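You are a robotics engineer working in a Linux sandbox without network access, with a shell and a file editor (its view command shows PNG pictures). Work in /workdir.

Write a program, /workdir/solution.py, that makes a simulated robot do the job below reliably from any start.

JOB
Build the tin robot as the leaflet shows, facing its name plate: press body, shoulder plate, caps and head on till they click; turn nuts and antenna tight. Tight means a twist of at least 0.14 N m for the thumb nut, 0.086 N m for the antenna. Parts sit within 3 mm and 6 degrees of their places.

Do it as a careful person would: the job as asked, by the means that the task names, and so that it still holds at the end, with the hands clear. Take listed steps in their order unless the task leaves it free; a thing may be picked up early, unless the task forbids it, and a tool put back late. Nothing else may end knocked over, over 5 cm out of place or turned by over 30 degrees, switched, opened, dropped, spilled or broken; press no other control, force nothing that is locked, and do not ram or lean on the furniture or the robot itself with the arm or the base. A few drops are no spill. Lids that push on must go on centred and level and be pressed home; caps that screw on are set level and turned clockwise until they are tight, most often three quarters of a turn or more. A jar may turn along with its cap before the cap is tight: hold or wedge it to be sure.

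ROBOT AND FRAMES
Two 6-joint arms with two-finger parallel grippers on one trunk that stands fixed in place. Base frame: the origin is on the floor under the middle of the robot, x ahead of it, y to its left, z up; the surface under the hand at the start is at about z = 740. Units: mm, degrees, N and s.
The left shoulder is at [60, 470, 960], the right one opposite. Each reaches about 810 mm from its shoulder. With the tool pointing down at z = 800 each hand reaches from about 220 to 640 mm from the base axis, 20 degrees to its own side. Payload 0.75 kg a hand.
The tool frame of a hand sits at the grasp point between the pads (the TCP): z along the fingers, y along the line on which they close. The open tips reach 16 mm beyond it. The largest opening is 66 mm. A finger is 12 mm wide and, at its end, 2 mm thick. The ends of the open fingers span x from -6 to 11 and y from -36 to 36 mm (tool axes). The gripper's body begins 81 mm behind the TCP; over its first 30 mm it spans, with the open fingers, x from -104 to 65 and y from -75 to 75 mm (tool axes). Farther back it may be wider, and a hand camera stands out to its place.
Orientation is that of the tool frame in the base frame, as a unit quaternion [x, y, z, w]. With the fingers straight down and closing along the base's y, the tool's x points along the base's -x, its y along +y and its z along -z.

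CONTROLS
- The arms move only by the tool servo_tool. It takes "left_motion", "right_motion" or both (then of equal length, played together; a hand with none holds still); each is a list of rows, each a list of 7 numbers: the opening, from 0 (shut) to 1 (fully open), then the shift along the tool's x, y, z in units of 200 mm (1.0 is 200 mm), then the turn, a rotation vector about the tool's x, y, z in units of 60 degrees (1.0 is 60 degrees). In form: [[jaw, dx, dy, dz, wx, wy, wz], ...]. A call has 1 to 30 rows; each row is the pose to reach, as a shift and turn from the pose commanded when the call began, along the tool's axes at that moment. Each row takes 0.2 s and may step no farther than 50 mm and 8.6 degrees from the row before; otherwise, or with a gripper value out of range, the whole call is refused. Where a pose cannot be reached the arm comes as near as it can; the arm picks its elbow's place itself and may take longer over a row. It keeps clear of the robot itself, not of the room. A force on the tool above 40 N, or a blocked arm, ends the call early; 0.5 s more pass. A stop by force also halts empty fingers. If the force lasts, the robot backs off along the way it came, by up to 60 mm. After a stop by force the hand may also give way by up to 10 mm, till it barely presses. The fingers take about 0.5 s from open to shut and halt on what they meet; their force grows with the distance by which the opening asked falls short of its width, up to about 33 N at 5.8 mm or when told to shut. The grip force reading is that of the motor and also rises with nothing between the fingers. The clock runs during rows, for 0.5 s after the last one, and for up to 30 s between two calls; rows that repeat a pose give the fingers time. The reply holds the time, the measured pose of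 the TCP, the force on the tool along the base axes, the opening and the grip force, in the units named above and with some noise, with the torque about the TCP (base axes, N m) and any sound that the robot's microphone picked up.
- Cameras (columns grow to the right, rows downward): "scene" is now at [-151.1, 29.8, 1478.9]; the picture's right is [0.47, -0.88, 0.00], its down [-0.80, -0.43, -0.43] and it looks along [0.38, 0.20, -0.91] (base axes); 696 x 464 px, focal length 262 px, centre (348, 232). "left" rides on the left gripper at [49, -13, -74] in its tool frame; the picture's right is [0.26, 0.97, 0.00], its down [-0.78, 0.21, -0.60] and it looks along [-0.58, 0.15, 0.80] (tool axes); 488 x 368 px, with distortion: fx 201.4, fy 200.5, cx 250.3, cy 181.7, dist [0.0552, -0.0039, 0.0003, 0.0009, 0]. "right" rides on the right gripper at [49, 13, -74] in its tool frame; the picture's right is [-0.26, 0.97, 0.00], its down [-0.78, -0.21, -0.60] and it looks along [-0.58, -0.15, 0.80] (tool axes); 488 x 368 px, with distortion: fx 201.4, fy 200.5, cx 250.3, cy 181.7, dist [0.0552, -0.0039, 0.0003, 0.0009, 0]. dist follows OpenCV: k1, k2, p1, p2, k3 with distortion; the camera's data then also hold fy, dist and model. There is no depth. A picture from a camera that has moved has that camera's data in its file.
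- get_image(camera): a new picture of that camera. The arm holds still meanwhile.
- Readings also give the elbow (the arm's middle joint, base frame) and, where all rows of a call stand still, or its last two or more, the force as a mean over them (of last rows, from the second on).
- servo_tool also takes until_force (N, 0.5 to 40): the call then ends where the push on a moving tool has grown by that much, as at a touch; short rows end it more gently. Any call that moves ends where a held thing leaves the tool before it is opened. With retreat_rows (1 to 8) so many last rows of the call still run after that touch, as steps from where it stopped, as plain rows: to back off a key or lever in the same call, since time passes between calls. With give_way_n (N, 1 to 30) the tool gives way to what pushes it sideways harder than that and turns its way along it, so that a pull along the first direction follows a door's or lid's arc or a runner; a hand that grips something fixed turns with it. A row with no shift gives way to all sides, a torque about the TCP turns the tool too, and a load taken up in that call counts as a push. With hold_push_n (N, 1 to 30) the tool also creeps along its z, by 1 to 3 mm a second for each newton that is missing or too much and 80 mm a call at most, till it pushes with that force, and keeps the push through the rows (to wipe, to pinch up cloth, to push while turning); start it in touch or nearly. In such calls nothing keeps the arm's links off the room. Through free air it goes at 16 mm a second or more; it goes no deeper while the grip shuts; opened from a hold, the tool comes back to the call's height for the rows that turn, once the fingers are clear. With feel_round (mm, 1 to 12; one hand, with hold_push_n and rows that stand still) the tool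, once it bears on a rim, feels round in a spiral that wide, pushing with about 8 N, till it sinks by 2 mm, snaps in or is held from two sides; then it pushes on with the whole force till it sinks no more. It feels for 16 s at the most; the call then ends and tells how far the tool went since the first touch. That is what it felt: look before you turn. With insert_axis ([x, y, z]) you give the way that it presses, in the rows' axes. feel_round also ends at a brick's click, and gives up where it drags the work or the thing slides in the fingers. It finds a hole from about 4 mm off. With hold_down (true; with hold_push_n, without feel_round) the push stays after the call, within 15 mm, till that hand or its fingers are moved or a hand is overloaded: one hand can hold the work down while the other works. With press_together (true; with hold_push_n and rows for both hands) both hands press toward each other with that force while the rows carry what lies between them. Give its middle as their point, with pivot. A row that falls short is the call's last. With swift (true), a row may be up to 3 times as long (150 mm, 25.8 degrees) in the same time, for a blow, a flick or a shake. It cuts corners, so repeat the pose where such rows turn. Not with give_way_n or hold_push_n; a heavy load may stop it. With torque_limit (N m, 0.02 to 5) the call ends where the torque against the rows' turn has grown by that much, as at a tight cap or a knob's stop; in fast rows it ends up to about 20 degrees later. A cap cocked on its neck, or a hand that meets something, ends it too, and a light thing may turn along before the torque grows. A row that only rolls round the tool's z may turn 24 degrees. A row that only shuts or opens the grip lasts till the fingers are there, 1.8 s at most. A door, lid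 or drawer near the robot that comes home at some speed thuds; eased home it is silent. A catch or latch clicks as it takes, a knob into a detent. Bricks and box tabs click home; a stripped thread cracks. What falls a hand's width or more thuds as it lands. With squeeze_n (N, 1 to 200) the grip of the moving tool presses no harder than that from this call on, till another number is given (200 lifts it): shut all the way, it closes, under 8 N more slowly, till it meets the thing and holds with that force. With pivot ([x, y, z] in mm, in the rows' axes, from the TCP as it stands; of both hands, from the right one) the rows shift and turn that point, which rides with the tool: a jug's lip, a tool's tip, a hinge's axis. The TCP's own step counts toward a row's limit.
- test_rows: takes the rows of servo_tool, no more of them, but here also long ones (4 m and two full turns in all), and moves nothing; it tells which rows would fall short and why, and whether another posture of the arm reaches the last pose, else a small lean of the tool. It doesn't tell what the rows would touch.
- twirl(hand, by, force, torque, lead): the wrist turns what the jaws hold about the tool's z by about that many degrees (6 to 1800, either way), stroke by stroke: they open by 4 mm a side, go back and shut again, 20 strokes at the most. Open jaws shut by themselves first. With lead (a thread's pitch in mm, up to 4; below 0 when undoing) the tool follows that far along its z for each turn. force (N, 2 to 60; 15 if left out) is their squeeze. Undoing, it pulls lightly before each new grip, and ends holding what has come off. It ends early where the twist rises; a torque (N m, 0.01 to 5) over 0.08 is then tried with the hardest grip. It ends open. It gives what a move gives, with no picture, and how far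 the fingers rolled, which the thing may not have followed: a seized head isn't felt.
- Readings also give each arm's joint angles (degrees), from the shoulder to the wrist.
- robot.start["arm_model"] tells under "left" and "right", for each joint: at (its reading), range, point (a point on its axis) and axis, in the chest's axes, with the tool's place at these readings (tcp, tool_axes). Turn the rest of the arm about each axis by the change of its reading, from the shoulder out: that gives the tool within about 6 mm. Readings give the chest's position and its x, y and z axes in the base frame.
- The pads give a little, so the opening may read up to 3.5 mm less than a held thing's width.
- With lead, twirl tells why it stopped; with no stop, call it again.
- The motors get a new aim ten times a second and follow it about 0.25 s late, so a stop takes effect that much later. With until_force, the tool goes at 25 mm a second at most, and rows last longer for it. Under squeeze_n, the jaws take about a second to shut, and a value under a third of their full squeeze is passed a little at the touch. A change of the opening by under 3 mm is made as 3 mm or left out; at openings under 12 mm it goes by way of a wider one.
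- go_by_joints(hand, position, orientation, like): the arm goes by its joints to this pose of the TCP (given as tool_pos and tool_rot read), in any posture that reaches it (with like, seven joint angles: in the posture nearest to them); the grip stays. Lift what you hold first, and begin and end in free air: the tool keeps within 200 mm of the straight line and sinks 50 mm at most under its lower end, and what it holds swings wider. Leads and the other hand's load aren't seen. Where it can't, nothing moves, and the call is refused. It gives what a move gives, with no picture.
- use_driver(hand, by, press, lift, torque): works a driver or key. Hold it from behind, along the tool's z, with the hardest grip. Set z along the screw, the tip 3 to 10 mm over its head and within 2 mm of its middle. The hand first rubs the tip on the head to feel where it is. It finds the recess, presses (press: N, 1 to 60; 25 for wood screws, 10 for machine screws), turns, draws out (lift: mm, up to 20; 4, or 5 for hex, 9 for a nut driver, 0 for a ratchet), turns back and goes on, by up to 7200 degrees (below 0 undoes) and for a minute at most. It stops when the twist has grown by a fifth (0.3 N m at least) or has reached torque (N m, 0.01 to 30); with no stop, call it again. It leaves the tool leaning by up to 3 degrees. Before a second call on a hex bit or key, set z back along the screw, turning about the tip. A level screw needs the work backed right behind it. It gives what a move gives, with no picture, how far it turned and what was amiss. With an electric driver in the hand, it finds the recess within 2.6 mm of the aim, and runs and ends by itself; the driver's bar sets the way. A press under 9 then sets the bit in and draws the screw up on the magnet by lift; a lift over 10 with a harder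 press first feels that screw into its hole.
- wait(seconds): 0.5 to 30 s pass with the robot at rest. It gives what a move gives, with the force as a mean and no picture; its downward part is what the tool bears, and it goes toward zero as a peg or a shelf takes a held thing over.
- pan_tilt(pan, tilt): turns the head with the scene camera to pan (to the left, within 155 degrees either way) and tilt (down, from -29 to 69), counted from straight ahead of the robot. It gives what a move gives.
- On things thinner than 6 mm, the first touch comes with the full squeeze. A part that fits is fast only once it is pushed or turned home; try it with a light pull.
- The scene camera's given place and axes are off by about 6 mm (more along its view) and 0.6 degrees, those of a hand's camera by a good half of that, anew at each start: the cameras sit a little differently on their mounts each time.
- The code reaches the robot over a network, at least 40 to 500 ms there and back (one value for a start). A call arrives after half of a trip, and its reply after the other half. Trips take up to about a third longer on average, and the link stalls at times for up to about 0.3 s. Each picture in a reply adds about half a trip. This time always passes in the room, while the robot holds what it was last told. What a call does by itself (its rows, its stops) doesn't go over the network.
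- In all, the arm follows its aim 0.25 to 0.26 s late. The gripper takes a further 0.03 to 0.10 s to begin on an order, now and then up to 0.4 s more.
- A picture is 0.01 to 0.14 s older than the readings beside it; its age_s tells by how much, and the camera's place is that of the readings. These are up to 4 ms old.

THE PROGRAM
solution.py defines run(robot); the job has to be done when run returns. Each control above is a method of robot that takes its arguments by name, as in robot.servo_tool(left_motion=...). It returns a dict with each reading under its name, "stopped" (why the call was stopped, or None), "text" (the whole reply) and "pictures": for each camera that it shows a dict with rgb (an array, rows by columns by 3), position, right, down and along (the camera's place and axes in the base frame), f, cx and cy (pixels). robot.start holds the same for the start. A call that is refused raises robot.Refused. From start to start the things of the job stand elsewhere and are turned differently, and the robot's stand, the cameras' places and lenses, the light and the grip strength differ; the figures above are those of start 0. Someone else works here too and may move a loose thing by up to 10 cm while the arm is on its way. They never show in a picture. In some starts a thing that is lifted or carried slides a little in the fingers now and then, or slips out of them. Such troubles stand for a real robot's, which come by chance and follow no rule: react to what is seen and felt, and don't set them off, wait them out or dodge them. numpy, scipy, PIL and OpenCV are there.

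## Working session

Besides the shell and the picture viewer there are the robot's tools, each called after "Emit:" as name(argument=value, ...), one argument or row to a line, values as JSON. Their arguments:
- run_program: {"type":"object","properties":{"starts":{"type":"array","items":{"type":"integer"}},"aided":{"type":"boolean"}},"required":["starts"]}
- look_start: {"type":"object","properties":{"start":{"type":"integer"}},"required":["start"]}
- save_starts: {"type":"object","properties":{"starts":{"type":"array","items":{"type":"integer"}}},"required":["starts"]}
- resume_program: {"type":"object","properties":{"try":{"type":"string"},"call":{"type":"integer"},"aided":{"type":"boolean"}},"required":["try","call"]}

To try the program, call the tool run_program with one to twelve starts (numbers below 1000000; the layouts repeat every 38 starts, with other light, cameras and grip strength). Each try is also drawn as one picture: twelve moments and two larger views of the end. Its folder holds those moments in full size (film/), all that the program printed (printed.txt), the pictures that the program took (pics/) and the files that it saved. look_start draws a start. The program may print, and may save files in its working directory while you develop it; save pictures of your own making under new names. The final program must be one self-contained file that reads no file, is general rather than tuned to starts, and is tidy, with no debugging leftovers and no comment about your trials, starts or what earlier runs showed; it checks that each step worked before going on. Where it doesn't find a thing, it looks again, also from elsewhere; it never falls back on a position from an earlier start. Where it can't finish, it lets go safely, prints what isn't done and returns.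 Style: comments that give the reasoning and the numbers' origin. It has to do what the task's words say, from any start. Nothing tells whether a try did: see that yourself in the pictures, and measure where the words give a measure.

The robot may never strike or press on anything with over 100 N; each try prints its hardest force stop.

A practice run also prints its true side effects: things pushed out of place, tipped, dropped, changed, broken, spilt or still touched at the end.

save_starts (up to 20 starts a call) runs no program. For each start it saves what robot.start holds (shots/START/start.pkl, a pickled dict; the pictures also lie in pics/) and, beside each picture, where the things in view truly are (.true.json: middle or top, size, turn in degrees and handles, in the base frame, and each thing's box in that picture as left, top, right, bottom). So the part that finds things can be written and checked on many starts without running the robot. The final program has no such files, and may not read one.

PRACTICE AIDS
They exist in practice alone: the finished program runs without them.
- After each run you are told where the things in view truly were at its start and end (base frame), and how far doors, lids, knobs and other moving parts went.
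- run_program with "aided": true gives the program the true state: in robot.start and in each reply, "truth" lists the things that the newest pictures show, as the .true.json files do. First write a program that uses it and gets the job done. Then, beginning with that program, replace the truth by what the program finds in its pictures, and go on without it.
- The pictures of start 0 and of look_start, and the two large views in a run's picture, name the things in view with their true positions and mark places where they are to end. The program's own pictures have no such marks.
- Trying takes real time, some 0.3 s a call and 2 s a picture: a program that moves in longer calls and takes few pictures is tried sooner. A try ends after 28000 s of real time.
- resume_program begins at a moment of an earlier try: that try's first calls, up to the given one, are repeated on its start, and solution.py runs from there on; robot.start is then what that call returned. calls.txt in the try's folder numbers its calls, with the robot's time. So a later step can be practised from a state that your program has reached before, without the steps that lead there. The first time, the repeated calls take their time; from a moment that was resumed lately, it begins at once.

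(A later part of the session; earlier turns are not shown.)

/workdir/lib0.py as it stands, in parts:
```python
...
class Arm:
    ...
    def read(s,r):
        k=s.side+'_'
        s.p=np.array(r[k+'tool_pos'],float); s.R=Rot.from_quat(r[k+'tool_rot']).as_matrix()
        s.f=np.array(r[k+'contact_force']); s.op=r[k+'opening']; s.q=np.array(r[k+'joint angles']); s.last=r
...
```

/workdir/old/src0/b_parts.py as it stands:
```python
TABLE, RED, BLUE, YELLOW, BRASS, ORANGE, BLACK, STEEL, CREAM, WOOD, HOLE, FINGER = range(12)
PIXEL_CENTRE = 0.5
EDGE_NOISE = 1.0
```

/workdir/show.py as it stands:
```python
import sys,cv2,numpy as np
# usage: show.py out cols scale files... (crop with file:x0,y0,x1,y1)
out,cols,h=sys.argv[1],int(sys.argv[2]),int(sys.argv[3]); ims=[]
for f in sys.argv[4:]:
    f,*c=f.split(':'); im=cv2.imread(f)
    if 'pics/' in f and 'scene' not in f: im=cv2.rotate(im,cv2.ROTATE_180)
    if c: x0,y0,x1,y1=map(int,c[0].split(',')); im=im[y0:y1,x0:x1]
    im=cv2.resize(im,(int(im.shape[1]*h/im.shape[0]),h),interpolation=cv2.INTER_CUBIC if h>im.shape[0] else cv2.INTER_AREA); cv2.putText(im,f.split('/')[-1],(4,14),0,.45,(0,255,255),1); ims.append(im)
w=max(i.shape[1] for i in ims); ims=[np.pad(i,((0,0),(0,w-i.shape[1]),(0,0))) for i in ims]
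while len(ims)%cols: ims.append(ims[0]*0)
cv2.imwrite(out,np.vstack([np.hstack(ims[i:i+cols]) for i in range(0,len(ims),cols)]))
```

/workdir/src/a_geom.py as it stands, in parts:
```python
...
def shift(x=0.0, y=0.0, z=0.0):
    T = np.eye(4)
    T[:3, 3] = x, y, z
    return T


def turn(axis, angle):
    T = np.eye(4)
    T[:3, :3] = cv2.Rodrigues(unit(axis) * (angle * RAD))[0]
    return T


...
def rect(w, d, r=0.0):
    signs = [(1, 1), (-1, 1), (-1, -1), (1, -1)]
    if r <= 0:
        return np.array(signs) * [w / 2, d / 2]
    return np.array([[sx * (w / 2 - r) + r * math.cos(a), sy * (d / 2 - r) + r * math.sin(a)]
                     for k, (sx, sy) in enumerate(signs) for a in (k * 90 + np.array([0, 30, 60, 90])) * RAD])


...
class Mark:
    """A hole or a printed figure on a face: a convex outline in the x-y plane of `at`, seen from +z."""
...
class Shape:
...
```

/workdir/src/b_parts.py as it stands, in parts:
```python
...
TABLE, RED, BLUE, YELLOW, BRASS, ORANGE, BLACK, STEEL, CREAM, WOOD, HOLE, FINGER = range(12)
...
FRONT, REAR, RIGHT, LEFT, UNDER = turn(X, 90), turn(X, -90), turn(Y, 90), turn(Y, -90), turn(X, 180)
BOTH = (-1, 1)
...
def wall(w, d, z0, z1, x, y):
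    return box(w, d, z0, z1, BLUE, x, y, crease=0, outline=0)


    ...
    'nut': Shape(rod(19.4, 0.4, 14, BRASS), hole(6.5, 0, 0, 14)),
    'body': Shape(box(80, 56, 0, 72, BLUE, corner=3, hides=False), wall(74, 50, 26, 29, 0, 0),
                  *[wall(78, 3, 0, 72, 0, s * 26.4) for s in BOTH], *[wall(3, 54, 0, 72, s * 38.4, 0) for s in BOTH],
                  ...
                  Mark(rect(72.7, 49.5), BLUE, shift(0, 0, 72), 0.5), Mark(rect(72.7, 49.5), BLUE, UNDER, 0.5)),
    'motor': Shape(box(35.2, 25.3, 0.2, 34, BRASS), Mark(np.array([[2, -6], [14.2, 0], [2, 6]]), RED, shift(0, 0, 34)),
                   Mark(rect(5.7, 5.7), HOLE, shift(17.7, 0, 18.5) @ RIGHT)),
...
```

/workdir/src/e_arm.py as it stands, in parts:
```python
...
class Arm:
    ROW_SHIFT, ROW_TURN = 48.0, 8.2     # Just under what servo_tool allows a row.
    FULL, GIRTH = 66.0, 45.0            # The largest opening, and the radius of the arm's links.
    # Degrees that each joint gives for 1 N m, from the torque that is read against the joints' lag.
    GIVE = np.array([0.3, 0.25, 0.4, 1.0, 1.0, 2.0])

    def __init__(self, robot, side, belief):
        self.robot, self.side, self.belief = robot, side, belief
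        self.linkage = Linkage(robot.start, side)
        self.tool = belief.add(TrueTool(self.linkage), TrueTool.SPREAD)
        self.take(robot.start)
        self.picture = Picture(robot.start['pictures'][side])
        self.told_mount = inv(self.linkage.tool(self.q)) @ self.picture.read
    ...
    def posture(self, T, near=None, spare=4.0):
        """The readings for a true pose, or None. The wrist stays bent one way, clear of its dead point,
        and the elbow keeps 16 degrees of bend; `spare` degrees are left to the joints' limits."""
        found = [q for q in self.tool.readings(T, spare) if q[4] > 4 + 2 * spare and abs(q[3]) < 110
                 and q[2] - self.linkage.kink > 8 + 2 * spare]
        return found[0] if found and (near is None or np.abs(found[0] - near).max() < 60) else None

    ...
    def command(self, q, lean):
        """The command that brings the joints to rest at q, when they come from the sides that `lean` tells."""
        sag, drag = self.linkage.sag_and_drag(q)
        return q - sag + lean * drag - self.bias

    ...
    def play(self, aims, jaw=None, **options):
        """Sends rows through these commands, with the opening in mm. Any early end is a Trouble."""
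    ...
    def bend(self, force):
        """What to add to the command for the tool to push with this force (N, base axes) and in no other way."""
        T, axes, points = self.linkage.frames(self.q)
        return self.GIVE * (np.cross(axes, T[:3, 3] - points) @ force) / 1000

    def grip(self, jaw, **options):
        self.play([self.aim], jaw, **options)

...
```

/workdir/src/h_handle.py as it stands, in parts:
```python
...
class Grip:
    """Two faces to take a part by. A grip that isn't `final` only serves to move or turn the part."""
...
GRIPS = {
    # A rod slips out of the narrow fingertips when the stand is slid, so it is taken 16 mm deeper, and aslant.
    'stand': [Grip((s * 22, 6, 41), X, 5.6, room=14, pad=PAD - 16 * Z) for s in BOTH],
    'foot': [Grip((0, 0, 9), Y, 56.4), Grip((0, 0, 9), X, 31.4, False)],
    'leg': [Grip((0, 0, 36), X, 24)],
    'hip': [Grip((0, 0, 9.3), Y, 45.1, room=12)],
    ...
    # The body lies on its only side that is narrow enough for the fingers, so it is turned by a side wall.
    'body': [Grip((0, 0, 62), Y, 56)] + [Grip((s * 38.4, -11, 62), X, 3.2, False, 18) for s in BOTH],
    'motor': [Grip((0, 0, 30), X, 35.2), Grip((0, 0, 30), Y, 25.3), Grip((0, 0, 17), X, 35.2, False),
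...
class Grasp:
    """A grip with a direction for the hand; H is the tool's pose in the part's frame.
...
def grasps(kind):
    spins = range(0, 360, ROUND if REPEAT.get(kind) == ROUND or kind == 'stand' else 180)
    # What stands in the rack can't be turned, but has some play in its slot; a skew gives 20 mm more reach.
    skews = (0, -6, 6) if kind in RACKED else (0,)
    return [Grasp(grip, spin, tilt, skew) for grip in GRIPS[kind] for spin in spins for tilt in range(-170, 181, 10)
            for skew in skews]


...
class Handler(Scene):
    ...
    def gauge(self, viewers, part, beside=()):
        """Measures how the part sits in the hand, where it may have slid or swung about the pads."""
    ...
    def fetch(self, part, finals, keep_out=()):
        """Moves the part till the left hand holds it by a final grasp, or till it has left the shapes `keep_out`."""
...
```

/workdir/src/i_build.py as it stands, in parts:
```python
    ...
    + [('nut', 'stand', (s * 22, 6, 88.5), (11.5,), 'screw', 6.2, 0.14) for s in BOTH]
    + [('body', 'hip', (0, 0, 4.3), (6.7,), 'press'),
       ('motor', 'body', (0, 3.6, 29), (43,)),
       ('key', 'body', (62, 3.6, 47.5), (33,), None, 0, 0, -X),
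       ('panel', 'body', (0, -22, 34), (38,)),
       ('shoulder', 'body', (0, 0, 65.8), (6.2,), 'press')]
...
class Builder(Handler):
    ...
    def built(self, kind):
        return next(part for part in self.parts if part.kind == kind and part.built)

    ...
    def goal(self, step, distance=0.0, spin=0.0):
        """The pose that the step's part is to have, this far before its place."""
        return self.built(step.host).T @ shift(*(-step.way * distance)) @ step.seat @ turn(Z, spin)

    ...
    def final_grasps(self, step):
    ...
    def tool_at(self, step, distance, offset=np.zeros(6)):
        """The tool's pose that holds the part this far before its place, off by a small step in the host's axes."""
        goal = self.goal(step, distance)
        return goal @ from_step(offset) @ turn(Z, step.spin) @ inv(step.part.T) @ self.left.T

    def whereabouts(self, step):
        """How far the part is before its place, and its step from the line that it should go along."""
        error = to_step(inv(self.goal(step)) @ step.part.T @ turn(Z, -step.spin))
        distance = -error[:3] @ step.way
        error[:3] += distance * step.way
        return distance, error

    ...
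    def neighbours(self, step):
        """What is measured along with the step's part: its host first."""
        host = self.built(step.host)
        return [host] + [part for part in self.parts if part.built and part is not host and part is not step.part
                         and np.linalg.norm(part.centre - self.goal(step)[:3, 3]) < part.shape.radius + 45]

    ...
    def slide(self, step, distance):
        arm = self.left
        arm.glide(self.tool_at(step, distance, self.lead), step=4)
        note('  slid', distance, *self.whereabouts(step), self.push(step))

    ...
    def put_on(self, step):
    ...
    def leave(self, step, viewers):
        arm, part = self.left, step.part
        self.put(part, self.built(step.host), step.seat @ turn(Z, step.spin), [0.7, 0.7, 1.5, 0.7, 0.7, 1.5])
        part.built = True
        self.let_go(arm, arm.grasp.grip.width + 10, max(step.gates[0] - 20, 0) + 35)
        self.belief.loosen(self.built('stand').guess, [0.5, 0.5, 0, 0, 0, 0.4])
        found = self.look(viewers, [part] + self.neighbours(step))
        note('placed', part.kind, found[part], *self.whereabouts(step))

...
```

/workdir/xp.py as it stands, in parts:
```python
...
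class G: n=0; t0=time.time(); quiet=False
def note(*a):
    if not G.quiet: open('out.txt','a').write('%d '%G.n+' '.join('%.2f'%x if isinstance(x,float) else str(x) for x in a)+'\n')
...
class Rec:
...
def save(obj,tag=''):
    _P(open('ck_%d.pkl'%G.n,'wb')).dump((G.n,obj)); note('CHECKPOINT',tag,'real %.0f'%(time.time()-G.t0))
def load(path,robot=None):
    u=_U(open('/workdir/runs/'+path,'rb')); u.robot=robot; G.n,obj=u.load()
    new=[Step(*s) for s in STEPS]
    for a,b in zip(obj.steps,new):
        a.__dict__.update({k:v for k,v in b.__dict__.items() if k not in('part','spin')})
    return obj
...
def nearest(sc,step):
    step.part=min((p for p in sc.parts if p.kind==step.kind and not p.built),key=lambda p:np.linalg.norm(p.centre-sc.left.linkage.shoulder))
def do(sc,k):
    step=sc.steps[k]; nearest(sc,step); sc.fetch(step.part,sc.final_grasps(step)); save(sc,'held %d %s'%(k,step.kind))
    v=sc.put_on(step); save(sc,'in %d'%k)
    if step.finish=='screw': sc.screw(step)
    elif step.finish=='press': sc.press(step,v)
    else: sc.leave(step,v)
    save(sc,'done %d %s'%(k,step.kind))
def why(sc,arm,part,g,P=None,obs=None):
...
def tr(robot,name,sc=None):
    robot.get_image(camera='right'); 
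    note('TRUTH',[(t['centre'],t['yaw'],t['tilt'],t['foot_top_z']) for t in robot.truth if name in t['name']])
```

View /workdir/v/a.png

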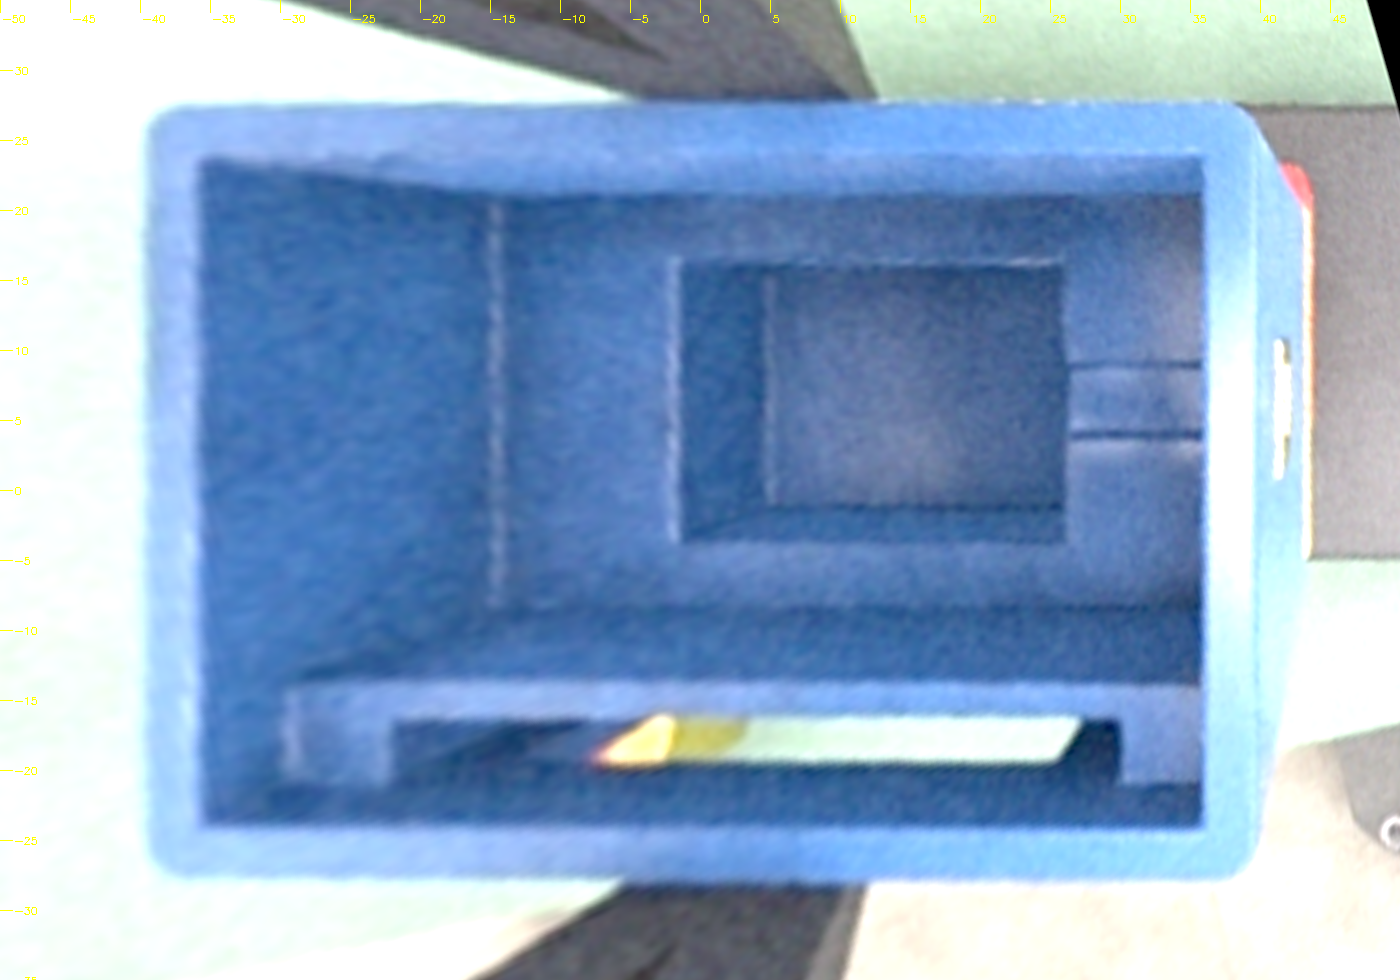

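```bash
cd /workdir; cat > t3.py <<'E'
import numpy as np,glob
np.set_printoptions(linewidth=200,suppress=True,precision=2)
for f in sorted(glob.glob('runs/02[1-8]*/joints.txt')):
    D=np.loadtxt(f,ndmin=2)
    for a,d in zip(D,D[1:]):
        if np.abs(d[21:24]).max()>3 and d[2]: print(f[5:8],int(d[0]),'lag',d[3:9]-d[9:15],'tau',d[21:27],'lean',d[15:21],'| before',(a[3:9]-a[9:15])[:3],a[21:24])
E
python t3.py; grep -A22 '^#166' runs/022_start4/log.txt
```

```text
021 78 lag [-0.39  0.06 -0.01 -0.19  0.4   0.31] tau [-0.95 -3.8  -1.83 -0.19 -0.05  0.11] lean [ 1.  1.  1.  1. -1. -1.] | before [-0.37  0.28  0.11] [-0.6  -0.91 -0.5 ]
022 96 lag [-0.3  -0.02 -0.38 -0.19  0.72 -0.32] tau [-0.93 -5.59 -3.2  -0.43  0.41 -0.07] lean [ 1.  1.  1.  1. -1.  1.] | before [-0.02  2.09  0.95] [0.14 1.97 1.17]
022 100 lag [-0.24 -0.02 -0.03 -0.27  0.39  0.63] tau [-0.34 -4.2  -2.15  0.08  0.21  0.04] lean [ 1.  1.  1.  1. -1. -1.] | before [-0.21  0.46  0.02] [ 0.   -0.75 -0.47]
022 118 lag [-0.18  0.25 -0.23 -0.33  0.65  0.67] tau [-0.7  -4.17 -2.1  -0.1   0.21  0.09] lean [ 1.  1.  1.  1. -1. -1.] | before [-0.15  0.55 -0.2 ] [-0.46 -1.22 -0.9 ]
022 125 lag [-0.4   0.51  1.44  0.02 -0.15 -0.29] tau [ 0.08  1.73  3.1  -0.09  2.29 -0.12] lean [ 1.  1. -1.  1. -1.  1.] | before [-0.17  1.12 -0.04] [-0.11  1.13  2.74]
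022 146 lag [-0.29  0.03 -0.24 -0.19  0.32 -0.05] tau [-0.34 -4.64 -3.37 -0.17 -0.1  -0.03] lean [ 1.  1.  1.  1. -1.  1.] | before [-0.31  2.57 -0.41] [ 1.2   1.59 -0.58]
022 166 lag [-0.33 -1.1  -0.58  0.09  1.88  0.08] tau [-0.37 -9.75 -2.84 -0.1   2.22  0.08] lean [ 1.  1.  1.  1. -1. -1.] | before [-0.27  0.55  0.02] [ 0.01 -0.59 -0.38]
023 185 lag [-0.13  0.15 -0.21 -0.26  0.75  0.71] tau [-0.6  -3.64 -1.85 -0.06  0.35  0.09] lean [ 1.  1.  1.  1. -1. -1.] | before [-0.12  0.54  0.05] [-0.76 -0.71 -0.84]
024 203 lag [-0.19  0.34  0.02 -0.16  0.08  0.49] tau [ 0.2  -3.09 -2.24  0.2  -0.2   0.08] lean [ 1.  1.  1.  1. -1. -1.] | before [-0.15  0.46  0.18] [-0.06 -0.27 -0.25]
027 280 lag [-0.33 -0.09 -0.23 -0.22  0.48 -0.11] tau [-0.64 -5.1  -3.17 -0.29  0.11 -0.09] lean [ 1.  1.  1.  1. -1.  1.] | before [0.13 0.43 1.02] [0.49 0.69 2.36]
027 282 lag [-0.21  0.15 -0.03 -0.18  0.38  0.59] tau [-0.43 -4.03 -2.98 -0.05 -0.2   0.09] lean [ 1.  1.  1.  1. -1. -1.] | before [-0.21  0.39  0.06] [ 0.83 -0.19 -0.49]
#166 servo_tool {'left_motion': 5} real 4.9
time_s: 311.8
left_tool_pos: [365.5, 177.0, 849.4]
left_tool_rot: [0.781, 0.625, 0.001, 0.017]
left_contact_force: [-6.4, 7.1, 26.7]
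left_ft_torque: [0.38, 0.33, 0.08]
left_opening: 46.0
left_gripper_force: 28.1
left_joint angles: [43.7, 21.9, 0.0, 101.9, 0.2, 54.3, -59.1]
left_elbow: [180.9, 353.9, 1216.1]
right_tool_pos: [265.0, 152.3, 865.5]
right_tool_rot: [-0.297, 0.801, 0.158, 0.495]
right_contact_force: [1.7, 7.4, -4.1]
right_ft_torque: [-0.05, 0.03, 0.03]
right_opening: 66.0
right_gripper_force: 0.0
right_joint angles: [82.8, 48.0, 0.0, 74.0, -84.9, 38.9, 105.2]
right_elbow: [93.1, -209.0, 1115.9]
left joints allow a turn about the tool's z of: [110.0, -230.0]
chest position: [-0.6, 0.2, 959.8]
chest axes: [[1.0, 0.0, 0.0005], [0.0, 1.0, -0.0001], [-0.0005, 0.0001, 1.0]]
head pan, tilt: [4.4, 52.0]
#167 servo_tool {'left_motion': 1} real 5.7
```

```bash
cd /workdir; python - <<'E'
p='src/b_parts.py'; s=open(p).read()
a=s.index("    'body': Shape("); b=s.index("    'motor': Shape(")
s=s[:a]+'''    'body': Shape(box(80, 56, 0, 72, BLUE, corner=3, hides=False), wall(74, 50, 26, 45.4, 0, 0), wall(74, 8.5, 45, 65, 0, -20.4),
                  *[wall(78, 3.8, 0, 72, 0, s * 26) for s in BOTH], *[wall(3.8, 54, 0, 72, s * 38, 0) for s in BOTH],
                  Mark(rect(12.6, 12.6), BRASS, shift(40, 3.8, 47.5) @ RIGHT),
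                  Mark(rect(72.2, 48.4), BLUE, shift(0, 0, 72), 0.5), Mark(rect(72.2, 48.4), BLUE, UNDER, 0.5)),
'''+s[b:]
open(p,'w').write(s)
p='src/h_handle.py'; s=open(p).read()
s=s.replace("Grip((s * 38.4, -11, 62), X, 3.2, False, 18)","Grip((s * 38, -11, 62), X, 4, False, 18)")
open(p,'w').write(s)
p='src/e_arm.py'; s=open(p).read()
s=s.replace("GIVE = np.array([0.3, 0.25, 0.4, 1.0, 1.0, 2.0])","GIVE = np.array([0.17, 0.135, 0.14, 0.7, 0.7, 4.0])")
open(p,'w').write(s)
p='src/i_build.py'; s=open(p).read()
s=s.replace("(0, 3.6, 29), (43,))","(0, 3.8, 29), (43, 16.4))").replace("(62, 3.6, 47.5)","(62, 3.8, 47.5)").replace("(0, -22, 34), (38,))","(0, -21.6, 30), (42, 35), None, 19)")
s=s.replace("self.put(part, self.built(step.host), step.seat @ turn(Z, step.spin), [0.7, 0.7, 1.5, 0.7, 0.7, 1.5])\n        part.built = True","self.put(part, self.built(step.host), step.seat, [0.7, 0.7, 1.5, 0.7, 0.7, 1.5])\n        part.built, step.spin = True, 0")
s=s.replace("        part.built = True\n        arm.grip(gape)","        part.built, step.spin = True, 0\n        arm.grip(gape)")
s+='''
    def press(self, step, viewers):
        arm = self.left
        way = self.goal(step)[:3, :3] @ step.way
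        for force in (10, 16, 22, 28):
            rest = arm.command(arm.posture(self.tool_at(step, 0, self.lead), None, 0.5), arm.lean)
            arm.play([rest + arm.bend(way * force)] * 2)
            note('  press', force, *self.whereabouts(step), arm.force)
        arm.play([rest])
        self.gauge(viewers, step.part, self.neighbours(step)); note(*self.whereabouts(step))
        self.leave(step, viewers)
'''
open(p,'w').write(s)
E
cat > solution.py <<'E'
import sys; sys.path.insert(0,'/workdir')
from xp import *
def run(robot):
    robot=Rec(robot); sc=load('027_start4/ck_336.pkl',robot); L,R=sc.arms
    sc.put(sc.built('hip'),sc.built('stand'),sc.steps[4].seat,[.3,.3,.5,.3,.3,.5])
    do(sc,7); tr(robot,'body'); do(sc,8); tr(robot,'motor')
    step=sc.steps[9]; nearest(sc,step); sc.fetch(step.part,sc.final_grasps(step)); save(sc,'held key')
E
```

```text
(no output)
```

Emit:
resume_program(
  try="027_start4",
  call=336,
  aided=true,
)

```text
start 4: the program crashed; ended at 713 s after 0 calls; force stops 0; side effects: none; picture: runs/029_start4/film.png
truly, at the start (base frame, mm): robot stand middle [473.0, 48.0, 790.0], turned 89.0 degrees; robot foot middle [609.0, 535.0, 748.0], turned 17.0 degrees; robot leg middle [460.0, 176.0, 763.0], turned -55.0 degrees; robot foot middle [472.0, 274.0, 748.0], turned 100.0 degrees; robot leg middle [596.0, 176.0, 763.0], turned -75.0 degrees; hip plate middle [346.0, 111.0, 745.0], turned -47.0 degrees; spring motor middle [315.0, 293.0, 757.0], turned 157.0 degrees; chest panel middle [631.0, 401.0, 761.0], turned -84.0 degrees; winding key middle [639.0, 328.0, 763.0], turned -84.0 degrees; robot arm middle [423.0, -224.0, 748.0], turned -83.0 degrees; robot arm middle [579.0, 4.0,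 748.0], turned -1.0 degrees; neck ring middle [418.0, -162.0, 745.0], turned -12.0 degrees; crown disc middle [647.0, 157.0, 745.0], turned -103.0 degrees; thumb nut middle [406.0, 301.0, 747.0], turned 54.0 degrees; thumb nut middle [534.0, 212.0, 747.0], turned -36.0 degrees; robot body middle [440.0, 504.0, 768.0], turned 105.0 degrees
truly, at the end (base frame, mm): robot stand middle [366.0, 178.0, 790.0], turned 78.0 degrees; robot foot middle [376.0, 198.0, 764.0], turned 78.0 degrees; robot leg middle [356.0, 158.0, 795.0], turned -109.0 degrees; robot foot middle [367.0, 155.0, 764.0], turned 78.0 degrees; robot leg middle [365.0, 201.0, 795.0], turned -132.0 degrees; hip plate middle [361.0, 179.0, 823.0], turned -102.0 degrees; spring motor middle [315.0, 293.0, 757.0], turned 157.0 degrees; chest panel middle [631.0, 401.0, 761.0], turned -84.0 degrees; winding key middle [639.0, 328.0, 763.0], turned -84.0 degrees; robot arm middle [423.0, -224.0, 748.0], turned -83.0 degrees; robot arm middle [579.0, 4.0, 748.0], turned -1.0 degrees; neck ring middle [418.0, -162.0, 745.0], turned -12.0 degrees; crown disc middle [647.0, 157.0, 745.0], turned -103.0 degrees; thumb nut middle [356.0, 158.0, 836.0], turned -48.0 degrees; thumb nut middle [365.0, 201.0, 836.0], turned -45.0 degrees; robot body middle [440.0, 504.0, 768.0], turned 105.0 degrees
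Traceback (most recent call last):
  File "solution.py", line 6, in run
    do(sc,7); tr(robot,'body'); do(sc,8); tr(robot,'motor')
    ~~^^^^^^
  File "/workdir/xp.py", line 80, in do
    step=sc.steps[k]; nearest(sc,step); sc.fetch(step.part,sc.final_grasps(step)); save(sc,'held %d %s'%(k,step.kind))
                                        ~~~~~~~~^^^^^^^^^^^^^^^^^^^^^^^^^^^^^^^^^
  File "/workdir/src/h_handle.py", line 294, in fetch
    arm, grasp, place = self.next_move(part, finals, keep_out)
                        ~~~~~~~~~~~~~~^^^^^^^^^^^^^^^^^^^^^^^^
  File "/workdir/src/h_handle.py", line 197, in next_move
    raise Trouble('no hand can get at the %s' % part.kind)
dev.Trouble: no hand can get at the body
```

```bash
cd /workdir; cat runs/029_start4/out.txt | cut -c1-220; cat runs/029_start4/printed.txt
```

```text
Traceback (most recent call last):
  File "solution.py", line 6, in run
    do(sc,7); tr(robot,'body'); do(sc,8); tr(robot,'motor')
    ~~^^^^^^
  File "/workdir/xp.py", line 80, in do
    step=sc.steps[k]; nearest(sc,step); sc.fetch(step.part,sc.final_grasps(step)); save(sc,'held %d %s'%(k,step.kind))
                                        ~~~~~~~~^^^^^^^^^^^^^^^^^^^^^^^^^^^^^^^^^
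  File "/workdir/src/h_handle.py", line 294, in fetch
    arm, grasp, place = self.next_move(part, finals, keep_out)
                        ~~~~~~~~~~~~~~^^^^^^^^^^^^^^^^^^^^^^^^
  File "/workdir/src/h_handle.py", line 197, in next_move
    raise Trouble('no hand can get at the %s' % part.kind)
dev.Trouble: no hand can get at the bodycat: runs/029_start4/out.txt: No such file or directory
```

```bash
cd /workdir; python - <<'E'
p='src/h_handle.py'; s=open(p).read()
s=s.replace("Grip((s * 38, -11, 62), X, 4, False, 18)","Grip((s * 38, -13, 66), X, 4, False, 18)")
s=s.replace("""    return [Grasp(grip, spin, tilt, skew) for grip in GRIPS[kind] for spin in spins for tilt in range(-170, 181, 10)
            for skew in skews]""","""    tilts = [*range(-170, 181, 10), -45, 45]
    return [Grasp(grip, spin, tilt, skew) for grip in GRIPS[kind] for spin in spins for tilt in tilts for skew in skews]""")
open(p,'w').write(s)
E
cat > t2.py <<'E'
from xp import *
class Fake:
    start=pickle.load(open('shots/4/start.pkl','rb')); Refused=KeyError
G.quiet=True
sc=load('027_start4/ck_336.pkl',Fake); step=sc.steps[7]; nearest(sc,step); p=step.part
for g in grasps('body'):
    if abs(g.tilt) in (40,45,50) and (p.T@g.H)[2,2]<0 and not g.grip.final: print(g.grip.centre,g.spin,g.tilt,why(sc,sc.left,p,g))
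E
python t2.py
```

```text
[-38. -13.  66.] 0 -50 low 10.4 self 0.2 fix 30.0 tab 20.8
[-38. -13.  66.] 0 -40 ik
[-38. -13.  66.] 0 -45 ik2
[-38. -13.  66.] 180 40 ik
[-38. -13.  66.] 180 50 low 9.6 self -0.6 fix 30.0 tab 24.5
[-38. -13.  66.] 180 45 low 9.5 self -0.4 fix 30.0 tab 22.6
[ 38. -13.  66.] 0 -50 low 10.4 self 0.2 fix 30.0 tab 20.8
[ 38. -13.  66.] 0 -40 ik
[ 38. -13.  66.] 0 -45 low 10.3 self 0.4 fix 30.0 tab 8.1
[ 38. -13.  66.] 180 40 ik
[ 38. -13.  66.] 180 50 ik
[ 38. -13.  66.] 180 45 ik
```

Emit:
resume_program(
  try="027_start4",
  call=336,
  aided=true,
)

```text
start 4: the program ran to its end; ended at 834 s after 68 calls; force stops 0; side effects: tin key is still touched; picture: runs/030_start4/film.png
truly, at the start (base frame, mm): robot stand middle [473.0, 48.0, 790.0], turned 89.0 degrees; robot foot middle [609.0, 535.0, 748.0], turned 17.0 degrees; robot leg middle [460.0, 176.0, 763.0], turned -55.0 degrees; robot foot middle [472.0, 274.0, 748.0], turned 100.0 degrees; robot leg middle [596.0, 176.0, 763.0], turned -75.0 degrees; hip plate middle [346.0, 111.0, 745.0], turned -47.0 degrees; spring motor middle [315.0, 293.0, 757.0], turned 157.0 degrees; chest panel middle [631.0, 401.0, 761.0], turned -84.0 degrees; winding key middle [639.0, 328.0, 763.0], turned -84.0 degrees; robot arm middle [423.0, -224.0, 748.0], turned -83.0 degrees; robot arm middle [579.0, 4.0, 748.0], turned -1.0 degrees; neck ring middle [418.0, -162.0, 745.0], turned -12.0 degrees; crown disc middle [647.0, 157.0, 745.0], turned -103.0 degrees; thumb nut middle [406.0, 301.0, 747.0], turned 54.0 degrees; thumb nut middle [534.0, 212.0, 747.0], turned -36.0 degrees; robot body middle [440.0, 504.0, 768.0], turned 105.0 degrees
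truly, at the end (base frame, mm): robot stand middle [366.0, 178.0, 790.0], turned 78.0 degrees; robot foot middle [376.0, 198.0, 764.0], turned 78.0 degrees; robot leg middle [356.0, 158.0, 795.0], turned -109.0 degrees; robot foot middle [367.0, 155.0, 764.0], turned 78.0 degrees; robot leg middle [365.0, 201.0, 795.0], turned -132.0 degrees; hip plate middle [361.0, 179.0, 823.0], turned -102.0 degrees; spring motor middle [356.0, 180.0, 869.0], turned 78.0 degrees; chest panel middle [631.0, 401.0, 761.0], turned -83.0 degrees; winding key middle [642.0, 326.0, 796.0], turned -83.0 degrees; robot arm middle [423.0, -224.0, 748.0], turned -83.0 degrees; robot arm middle [579.0, 4.0, 748.0], turned -1.0 degrees; neck ring middle [418.0, -162.0, 745.0], turned -12.0 degrees; crown disc middle [647.0, 157.0, 745.0], turned -103.0 degrees; robot body middle [361.0, 179.0, 859.0], turned 78.0 degrees; shoulder plate middle [329.0, -38.0, 758.0], turned 65.0 degrees; shoulder cap middle [534.0, -101.0, 747.0], turned 76.0 degrees
```

```bash
cd /workdir; cat runs/030_start4/out.txt | cut -c1-220; cat runs/030_start4/printed.txt
```

```text
336 move body left [ 38. -13.  66.] 0 -50 [440. 504. 768.] [440. 510. 740.]
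339     fit l body 0.76/211 jump 0.7
340   grasp miss [ 1.48  0.96 -1.17 -0.07 -0.15 -0.19] [ 9.4  2.2 -2.2] [ 0.05 -0.07  0.14  0.11 -0.19 -0.  ]
343     fit l body 0.83/120 jump 0.6
343   in hand [ 0.16 -2.59  0.22  0.28 -0.2   0.46] 3.60
345     fit l body 0.76/119 jump 1.7
345   in hand [ 0.49 -3.49  0.18  0.62 -0.46  0.6 ] 3.60
346   set down miss [ 0.09  0.33 -0.    0.04 -0.26  0.03] [-9.1  2.4  5.8]
348 move body left [ 0.  0. 62.] 180 0 [439.76 509.77 776.  ] False
350     fit l body 0.83/202 jump 0.6
351   grasp miss [ 0.42  0.14 -0.33  0.02  0.21  0.08] [1.7 0.9 3. ] [ 0.03 -0.08  0.14  0.18 -0.14 -0.09]
354     fit l body 0.81/245 jump 0.7
354   in hand [-1.69  0.65  1.3   0.55  0.56 -0.03] 55.60
354 CHECKPOINT held 7 body real 40
356     fit l body 0.79/243 hip 0.86/41 stand 0.86/45 foot 0.00/0 leg 0.00/0 foot 0.00/0 leg 0.00/0 nut 0.00/0 nut 0.00/0 jump 1.2
356   in hand [-1.67  0.64  1.36  0.48  0.51 -0.  ] 55.60
361     fit lr body 0.80/315 hip 0.73/111 stand 0.78/165 foot 0.68/55 leg 0.64/42 foot 0.74/87 leg 0.66/37 nut 0.17/1 nut 0.08/0 jump 2.4
361   in hand [-1.58  0.81  1.48  0.6   0.46 -0.02] 55.60
361   lined up 11.03 [ 0.73  0.73  0.    0.04 -0.28 -0.02] [0.31 0.43 0.29 0.37 0.26 0.31]
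362   peck 0 depth 4.6 push 5.0 [ 0.3   0.78  0.    0.36 -0.02  0.03] [0. 0. 0.] [0. 0. 0.]
363   slid -1.50 1.69 [ 0.3   0.57  0.    0.12 -0.27  0.09] 11.00
363 CHECKPOINT in 7 real 77
364   press 10 1.58 [ 0.39  0.65  0.   -0.06 -0.31  0.11] [-0.7  1.2 12.1]
365   press 16 1.07 [ 0.23  0.34  0.   -0.18 -0.33  0.1 ] [-0.1  0.8 16.8]
366   >> servo_tool heard: snap
366   press 22 0.20 [ 1.19  0.69  0.   -0.03 -0.47  0.1 ] [ 1.5 -1.  19.1]
367   press 28 0.20 [ 1.28  0.71  0.   -0.04 -0.46  0.1 ] [ 0.7  1.3 21.7]
370     fit lr body 0.81/320 hip 0.80/58 stand 0.77/163 foot 0.69/55 leg 0.66/50 foot 0.73/88 leg 0.65/35 nut 0.00/0 nut 0.00/0 jump 1.7
370   in hand [-2.2   0.87  1.55  0.65  1.02 -0.07] 55.60
370 0.65 [ 0.13 -0.08  0.   -0.01  0.1   0.07]
374     fit lr body 0.83/301 hip 0.81/58 stand 0.78/160 foot 0.68/54 leg 0.66/48 foot 0.74/89 leg 0.67/38 nut 0.00/0 nut 0.00/0 jump 1.1
374 placed body 0.83 0.76 [ 0.26 -0.21  0.   -0.19 -0.09  0.3 ]
374 CHECKPOINT done 7 body real 100
375 TRUTH [([361.0, 179.0, 859.0], 78.0, 0, [823.0, 895.0])]
375 move motor left [ 0.  0. 30.] 0 0 [315.  293.  757.1] False
377     fit l motor 0.80/97 jump 0.3
378   grasp miss [-0.7  -0.04  0.6  -0.06  0.15 -0.2 ] [1.2 0.5 1.7] [-0.04 -0.01  0.11  0.2  -0.15 -0.16]
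381     fit l motor 0.81/108 jump 0.7
381   in hand [-0.04  0.17  0.64 -0.1  -0.01 -0.45] 35.10
381 CHECKPOINT held 8 motor real 114
383     fit l motor 0.80/109 body 0.80/94 stand 0.86/34 leg 0.00/0 leg 0.00/0 hip 0.80/24 nut 0.00/0 nut 0.00/0 jump 1.0
383   in hand [-0.13  0.37  0.64  0.35  0.17 -0.31] 35.10
387     fit lr motor 0.81/159 body 0.82/218 stand 0.86/55 leg 0.68/26 leg 0.72/25 hip 0.82/78 nut 0.00/0 nut 0.00/0 jump 2.1
387   in hand [-0.13  0.37  0.53  0.62  0.2  -0.09] 35.10
387   lined up 49.01 [ 0.44  0.31  0.    0.41 -0.44  0.5 ] [0.24 0.22 0.29 0.34 0.43 0.32]
388   peck 0 depth 4.5 push 1.9 [ 0.23  0.81  0.    0.07 -0.13 -0.12] [0. 0. 0.] [0. 0. 0.]
389   slid 20.40 20.81 [-0.54  0.67  0.    0.06 -0.11 -0.06] 1.60
390   peck 0 depth 1.1 push 10.2 [-1.82 -0.06  0.   -0.17 -0.03 -0.07] [0. 0. 0.] [0. 0. 0.]
391   peck 1 depth 1.3 push 9.2 [ 1.13 -0.13  0.   -0.03 -0.02 -0.08] [0. 0. 0.] [0.75 0.03 0.  ]
392   peck 2 depth 3.6 push 2.9 [-0.34  0.07  0.   -0.04 -0.   -0.2 ] [0. 0. 0.] [0.19 0.09 0.  ]
393   slid -1.50 -0.63 [-0.2   0.64  0.   -0.02  0.01 -0.23] 6.81
393 CHECKPOINT in 8 real 148
397     fit lr motor 0.79/72 body 0.83/289 stand 0.86/47 leg 0.63/20 leg 0.69/20 hip 0.83/73 nut 0.00/0 nut 0.00/0 jump 1.2
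397 placed motor 0.79 0.35 [-0.2   0.54  0.    0.01 -0.14  0.19]
397 CHECKPOINT done 8 motor real 152
398 TRUTH [([356.0, 180.0, 869.0], 78.0, 0, [852.0, 886.0])]
398 move key left [0. 0. 4.] 0 -10 [639. 328. 763.] False
400     fit l key 0.80/88 rack 0.85/224 jump 0.8
401   grasp miss [ 0.11  0.62 -2.06 -0.24 -0.19  0.08] [-8.7  3.2  1.7] [-0.05 -0.05  0.16  0.18 -0.14 -0.11]
404     fit l key 0.67/125 jump 2.4
404   in hand [-0.03  0.44 -3.48  2.93 -0.02  0.12] 2.90
404 CHECKPOINT held key real 164
```

```bash
cd /workdir; python - <<'E'
p='src/i_build.py'; s=open(p).read()
s=s.replace("('body', 'hip', (0, 0, 4.3), (6.7,), 'press')","('body', 'hip', (0, 0, 5), (6.5,), 'press', 1)").replace("(33,), None, 0, 0, -X)","(32.7, 10.7), None, 0, 0, -X)")
open(p,'w').write(s)
E
cat > solution.py <<'E'
import sys; sys.path.insert(0,'/workdir')
from xp import *
def run(robot):
    robot=Rec(robot); sc=load('030_start4/ck_404.pkl',robot); L,R=sc.arms
    step=sc.steps[9]; v=sc.put_on(step); tr(robot,'key')
    for d in (-4,-7,-10):
        sc.slide(step,d); tr(robot,'key')
    sc.gauge(v,step.part,sc.neighbours(step)); note(*sc.whereabouts(step)); save(sc,'key in')
    step.seat=step.seat@shift(sc.whereabouts(step)[0],0,0); sc.leave(step,v); tr(robot,'key'); tr(robot,'body'); save(sc,'done key')
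    do(sc,10); tr(robot,'panel')
    step=sc.steps[11]; nearest(sc,step); sc.fetch(step.part,sc.final_grasps(step)); save(sc,'held shoulder')
E
```

```text
(no output)
```

Emit:
resume_program(
  try="030_start4",
  call=404,
  aided=true,
)

```text
start 4: the program crashed; ended at 964 s after 69 calls; force stops 0; side effects: none; picture: runs/031_start4/film.png
truly, at the start (base frame, mm): robot stand middle [473.0, 48.0, 790.0], turned 89.0 degrees; robot foot middle [609.0, 535.0, 748.0], turned 17.0 degrees; robot leg middle [460.0, 176.0, 763.0], turned -55.0 degrees; robot foot middle [472.0, 274.0, 748.0], turned 100.0 degrees; robot leg middle [596.0, 176.0, 763.0], turned -75.0 degrees; hip plate middle [346.0, 111.0, 745.0], turned -47.0 degrees; spring motor middle [315.0, 293.0, 757.0], turned 157.0 degrees; chest panel middle [631.0, 401.0, 761.0], turned -84.0 degrees; winding key middle [639.0, 328.0, 763.0], turned -84.0 degrees; robot arm middle [423.0, -224.0, 748.0], turned -83.0 degrees; robot arm middle [579.0, 4.0, 748.0], turned -1.0 degrees; neck ring middle [418.0, -162.0, 745.0], turned -12.0 degrees; crown disc middle [647.0, 157.0, 745.0], turned -103.0 degrees; thumb nut middle [406.0, 301.0, 747.0], turned 54.0 degrees; thumb nut middle [534.0, 212.0, 747.0], turned -36.0 degrees; robot body middle [440.0, 504.0, 768.0], turned 105.0 degrees
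truly, at the end (base frame, mm): robot stand middle [366.0, 178.0, 790.0], turned 78.0 degrees; robot foot middle [376.0, 198.0, 764.0], turned 78.0 degrees; robot leg middle [356.0, 158.0, 795.0], turned -109.0 degrees; robot foot middle [367.0, 155.0, 764.0], turned 78.0 degrees; robot leg middle [365.0, 201.0, 795.0], turned -132.0 degrees; hip plate middle [361.0, 179.0, 823.0], turned -102.0 degrees; spring motor middle [357.0, 180.0, 869.0], turned 78.0 degrees; chest panel middle [367.0, 390.0, 757.0], turned -20.0 degrees; winding key middle [365.0, 215.0, 869.0], turned 78.0 degrees; robot arm middle [423.0, -224.0, 748.0], turned -83.0 degrees; robot arm middle [579.0, 4.0, 748.0], turned -1.0 degrees; neck ring middle [418.0, -162.0, 745.0], turned -12.0 degrees; crown disc middle [647.0, 157.0, 745.0], turned -103.0 degrees; robot body middle [361.0, 179.0, 859.0], turned 78.0 degrees; shoulder cap middle [534.0, -101.0, 747.0], turned 76.0 degrees; shoulder cap middle [658.0, -227.0, 747.0], turned 142.0 degrees
Traceback (most recent call last):
  File "solution.py", line 10, in run
    do(sc,10); tr(robot,'panel')
    ~~^^^^^^^
  File "/workdir/xp.py", line 80, in do
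    step=sc.steps[k]; nearest(sc,step); sc.fetch(step.part,sc.final_grasps(step)); save(sc,'held %d %s'%(k,step.kind))
                                        ~~~~~~~~^^^^^^^^^^^^^^^^^^^^^^^^^^^^^^^^^
  File "/workdir/src/h_handle.py", line 294, in fetch
    arm, grasp, place = self.next_move(part, finals, keep_out)
                        ~~~~~~~~~~~~~~^^^^^^^^^^^^^^^^^^^^^^^^
  File "/workdir/src/h_handle.py", line 197, in next_move
    raise Trouble('no hand can get at the %s' % part.kind)
dev.Trouble: no hand can get at the panel
```

```bash
cd /workdir; cat runs/031_start4/out.txt | cut -c1-220; cat runs/031_start4/printed.txt
```

```text
406     fit l key 0.62/127 body 0.00/0 stand 0.74/19 hip 0.00/0 motor 0.00/0 nut 0.00/0 jump 1.1
406   in hand [-0.15  0.57 -3.96  3.24  0.79  0.24] 2.90
410     fit lr key 0.60/165 body 0.81/143 stand 0.81/110 hip 0.82/67 motor 0.77/9 nut 0.00/0 jump 2.2
410     fit lr key 0.60/162 body 0.81/143 stand 0.81/110 hip 0.82/67 motor 0.77/8 nut 0.00/0 jump 2.6
410     fit lr key 0.58/165 body 0.80/142 stand 0.81/110 hip 0.83/68 motor 0.82/10 nut 0.00/0 jump 2.4
410     fit lr key 0.61/162 body 0.81/142 stand 0.81/109 hip 0.81/68 motor 0.76/9 nut 0.00/0 jump 2.9
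410     fit lr key 0.47/164 body 0.81/142 stand 0.81/110 hip 0.81/68 motor 0.76/9 nut 0.00/0 jump 3.0
410     fit lr key 0.65/162 body 0.81/143 stand 0.81/108 hip 0.83/69 motor 0.78/9 nut 0.00/0 jump 3.0
410   in hand [-0.24  0.51 -3.92  3.43  1.99  0.28] 2.90
410   lined up 38.70 [ 0.   -0.8   1.11 -0.03  1.44  0.05] [0.2  0.34 0.49 0.69 0.96 0.29]
411   peck 0 depth 4.1 push 3.3 [ 0.   -0.79  0.17 -0.06 -0.34 -0.34] [0. 0. 0.] [0. 0. 0.]
412   slid 14.70 14.72 [ 0.   -0.69 -0.04 -0.07 -0.15 -0.17] 3.73
413   peck 0 depth 3.4 push 3.9 [ 0.   -0.18 -0.25  0.04  0.01  0.09] [0. 0. 0.] [0. 0. 0.]
414   slid -1.50 -0.85 [ 0.   -0.84 -0.04 -0.   -0.16  0.01] 3.39
415 TRUTH [([366.0, 218.0, 871.0], 78.0, 4, [851.0, 891.0])]
416   slid -4 -3.72 [ 0.   -0.65 -0.13 -0.   -0.18  0.02] 4.57
417 TRUTH [([365.0, 215.0, 871.0], 78.0, 4, [851.0, 891.0])]
418   slid -7 -3.86 [ 0.   -0.64 -0.21  0.16 -0.34  0.21] 6.77
419 TRUTH [([365.0, 215.0, 871.0], 78.0, 4, [850.0, 891.0])]
420   slid -10 -4.15 [ 0.   -0.58 -0.06  0.32 -0.63  0.55] 7.26
421 TRUTH [([365.0, 215.0, 871.0], 78.0, 4, [850.0, 892.0])]
423     fit lr key 0.42/45 body 0.82/619 stand 0.82/57 hip 0.82/68 motor 0.79/165 nut 0.00/0 jump 3.6
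423     fit lr key 0.49/47 body 0.81/619 stand 0.82/57 hip 0.82/68 motor 0.80/152 nut 0.00/0 jump 4.0
423     fit lr key 0.48/46 body 0.81/620 stand 0.82/57 hip 0.82/68 motor 0.80/152 nut 0.00/0 jump 4.0
423     fit lr key 0.49/48 body 0.81/619 stand 0.82/57 hip 0.82/68 motor 0.80/152 nut 0.00/0 jump 4.0
423     fit lr key 0.43/46 body 0.81/619 stand 0.82/57 hip 0.82/68 motor 0.80/152 nut 0.00/0 jump 4.2
423     fit lr key 0.49/50 body 0.82/620 stand 0.82/57 hip 0.82/68 motor 0.80/152 nut 0.00/0 jump 3.6
423     fit lr key 0.59/15 body 0.81/619 stand 0.82/57 hip 0.82/68 motor 0.80/152 nut 0.00/0 jump 3.9
423     fit lr key 0.52/23 body 0.81/619 stand 0.82/57 hip 0.82/68 motor 0.80/152 nut 0.00/0 jump 4.0
423     fit lr key 0.62/30 body 0.81/620 stand 0.82/57 hip 0.82/68 motor 0.80/152 nut 0.00/0 jump 4.4
423   in hand [ 0.25  0.46 -3.52  2.89 -2.7  -1.99] 2.90
423 -3.99 [ 0.   -0.17  0.6   0.12 -5.38 -1.48]
423 CHECKPOINT key in real 186
427     fit lr key 0.73/44 body 0.82/333 stand 0.82/58 hip 0.82/69 motor 0.80/94 nut 0.00/0 jump 2.4
427 placed key 0.73 -0.19 [ 0.   -0.64 -2.13  0.29  0.24 -0.49]
428 TRUTH [([365.0, 215.0, 869.0], 78.0, 3, [848.0, 890.0])]
429 TRUTH [([361.0, 179.0, 859.0], 78.0, 0, [823.0, 895.0])]
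429 CHECKPOINT done key real 202
429 move panel left [ 0.  0. 30.] 0 0 [630.28 400.22 760.98] [545.   390.05 740.  ]
431     fit l panel 0.83/51 rack 0.84/144 jump 3.2
432   grasp miss [-0.33 -2.27  2.21  0.41  0.2  -0.06] [-4.9  0.7  1.7] [ 0.02 -0.03  0.21  0.11 -0.12  0.04]
435     fit l panel 0.76/50 jump 0.9
435   in hand [-1.48 -0.47  1.92 -0.66  0.24  0.07] 2.90
437     fit l panel 0.78/51 jump 0.8
437   in hand [-1.44 -0.35  1.68 -0.43 -0.21 -0.15] 2.90
438   set down miss [-2.07  0.36  1.15  0.15 -0.01  0.  ] [ 2.  -0.1  3.3]
440 move panel left [ 0.  0. 30.] 0 0 [547.07 390.32 757.6 ] [485.02 390.05 740.  ]
442     fit l panel 0.78/52 jump 0.4
443   grasp miss [-0.76 -0.56 -0.05 -0.05 -0.34  0.16] [ 1.5 -0.4  2. ] [ 0.05 -0.04  0.24  0.08 -0.23  0.04]
446     fit l panel 0.79/45 jump 0.7
446   in hand [-0.42 -0.17  0.43 -0.09 -0.04  0.05] 2.90
448     fit l panel 0.80/44 jump 0.3
448   in hand [-0.3  -0.21  0.14 -0.14 -0.12 -0.  ] 2.90
449   set down miss [-0.27  0.19  0.23  0.06  0.37  0.06] [-1.3  1.1  5.4]
451 move panel left [ 0.  0. 30.] 0 0 [485.17 390.12 757.6 ] [425.02 390.05 740.  ]
453     fit l panel 0.82/53 jump 0.4
454   grasp miss [-0.49 -0.58 -0.01 -0.09 -0.32  0.03] [2.5 0.8 2.3] [ 0.08 -0.07  0.3   0.06 -0.35  0.07]
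457     fit l panel 0.79/42 jump 0.9
457   in hand [ 0.62 -0.19  0.78 -0.05 -0.43  0.  ] 2.90
459     fit l panel 0.80/43 jump 0.3
459   in hand [ 0.65 -0.25  0.52 -0.14 -0.52 -0.13] 2.90
460   set down miss [-0.57  0.75  0.37  0.1   0.07 -0.02] [1.5 0.9 4.3]
462 move panel left [ 0.  0. 30.] 0 0 [425.74 390.48 757.6 ] [365.02 390.05 740.  ]
464     fit l panel 0.80/51 jump 0.2
465   grasp miss [-0.01  0.79  0.63  0.14  0.31  0.28] [1.1 1.  2.3] [ 0.03  0.    0.21  0.1  -0.24 -0.05]
468     fit l panel 0.81/47 jump 0.7
468   in hand [ 0.01 -0.27  0.7  -0.34 -0.53 -0.07] 2.90
470     fit l panel 0.81/46 jump 0.3
470   in hand [ 0.16 -0.28  0.49 -0.33 -0.65 -0.2 ] 2.90
471   set down miss [-0.54  0.13  0.16  0.01  0.18  0.24] [0.7 0.4 5.1]
Traceback (most recent call last):
  File "solution.py", line 10, in run
    do(sc,10); tr(robot,'panel')
    ~~^^^^^^^
  File "/workdir/xp.py", line 80, in do
    step=sc.steps[k]; nearest(sc,step); sc.fetch(step.part,sc.final_grasps(step)); save(sc,'held %d %s'%(k,step.kind))
                                        ~~~~~~~~^^^^^^^^^^^^^^^^^^^^^^^^^^^^^^^^^
  File "/workdir/src/h_handle.py", line 294, in fetch
    arm, grasp, place = self.next_move(part, finals, keep_out)
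                        ~~~~~~~~~~~~~~^^^^^^^^^^^^^^^^^^^^^^^^
  File "/workdir/src/h_handle.py", line 197, in next_move
    raise Trouble('no hand can get at the %s' % part.kind)
dev.Trouble: no hand can get at the panel
```

```bash
cd /workdir; r=runs/031_start4; python show.py v/a.png 2 560 runs/030_start4/ov_0400l.jpg $r/ov_0410l.jpg $r/ov_0410r.jpg $r/ov_0427l.jpg
```

```text
(no output)
```

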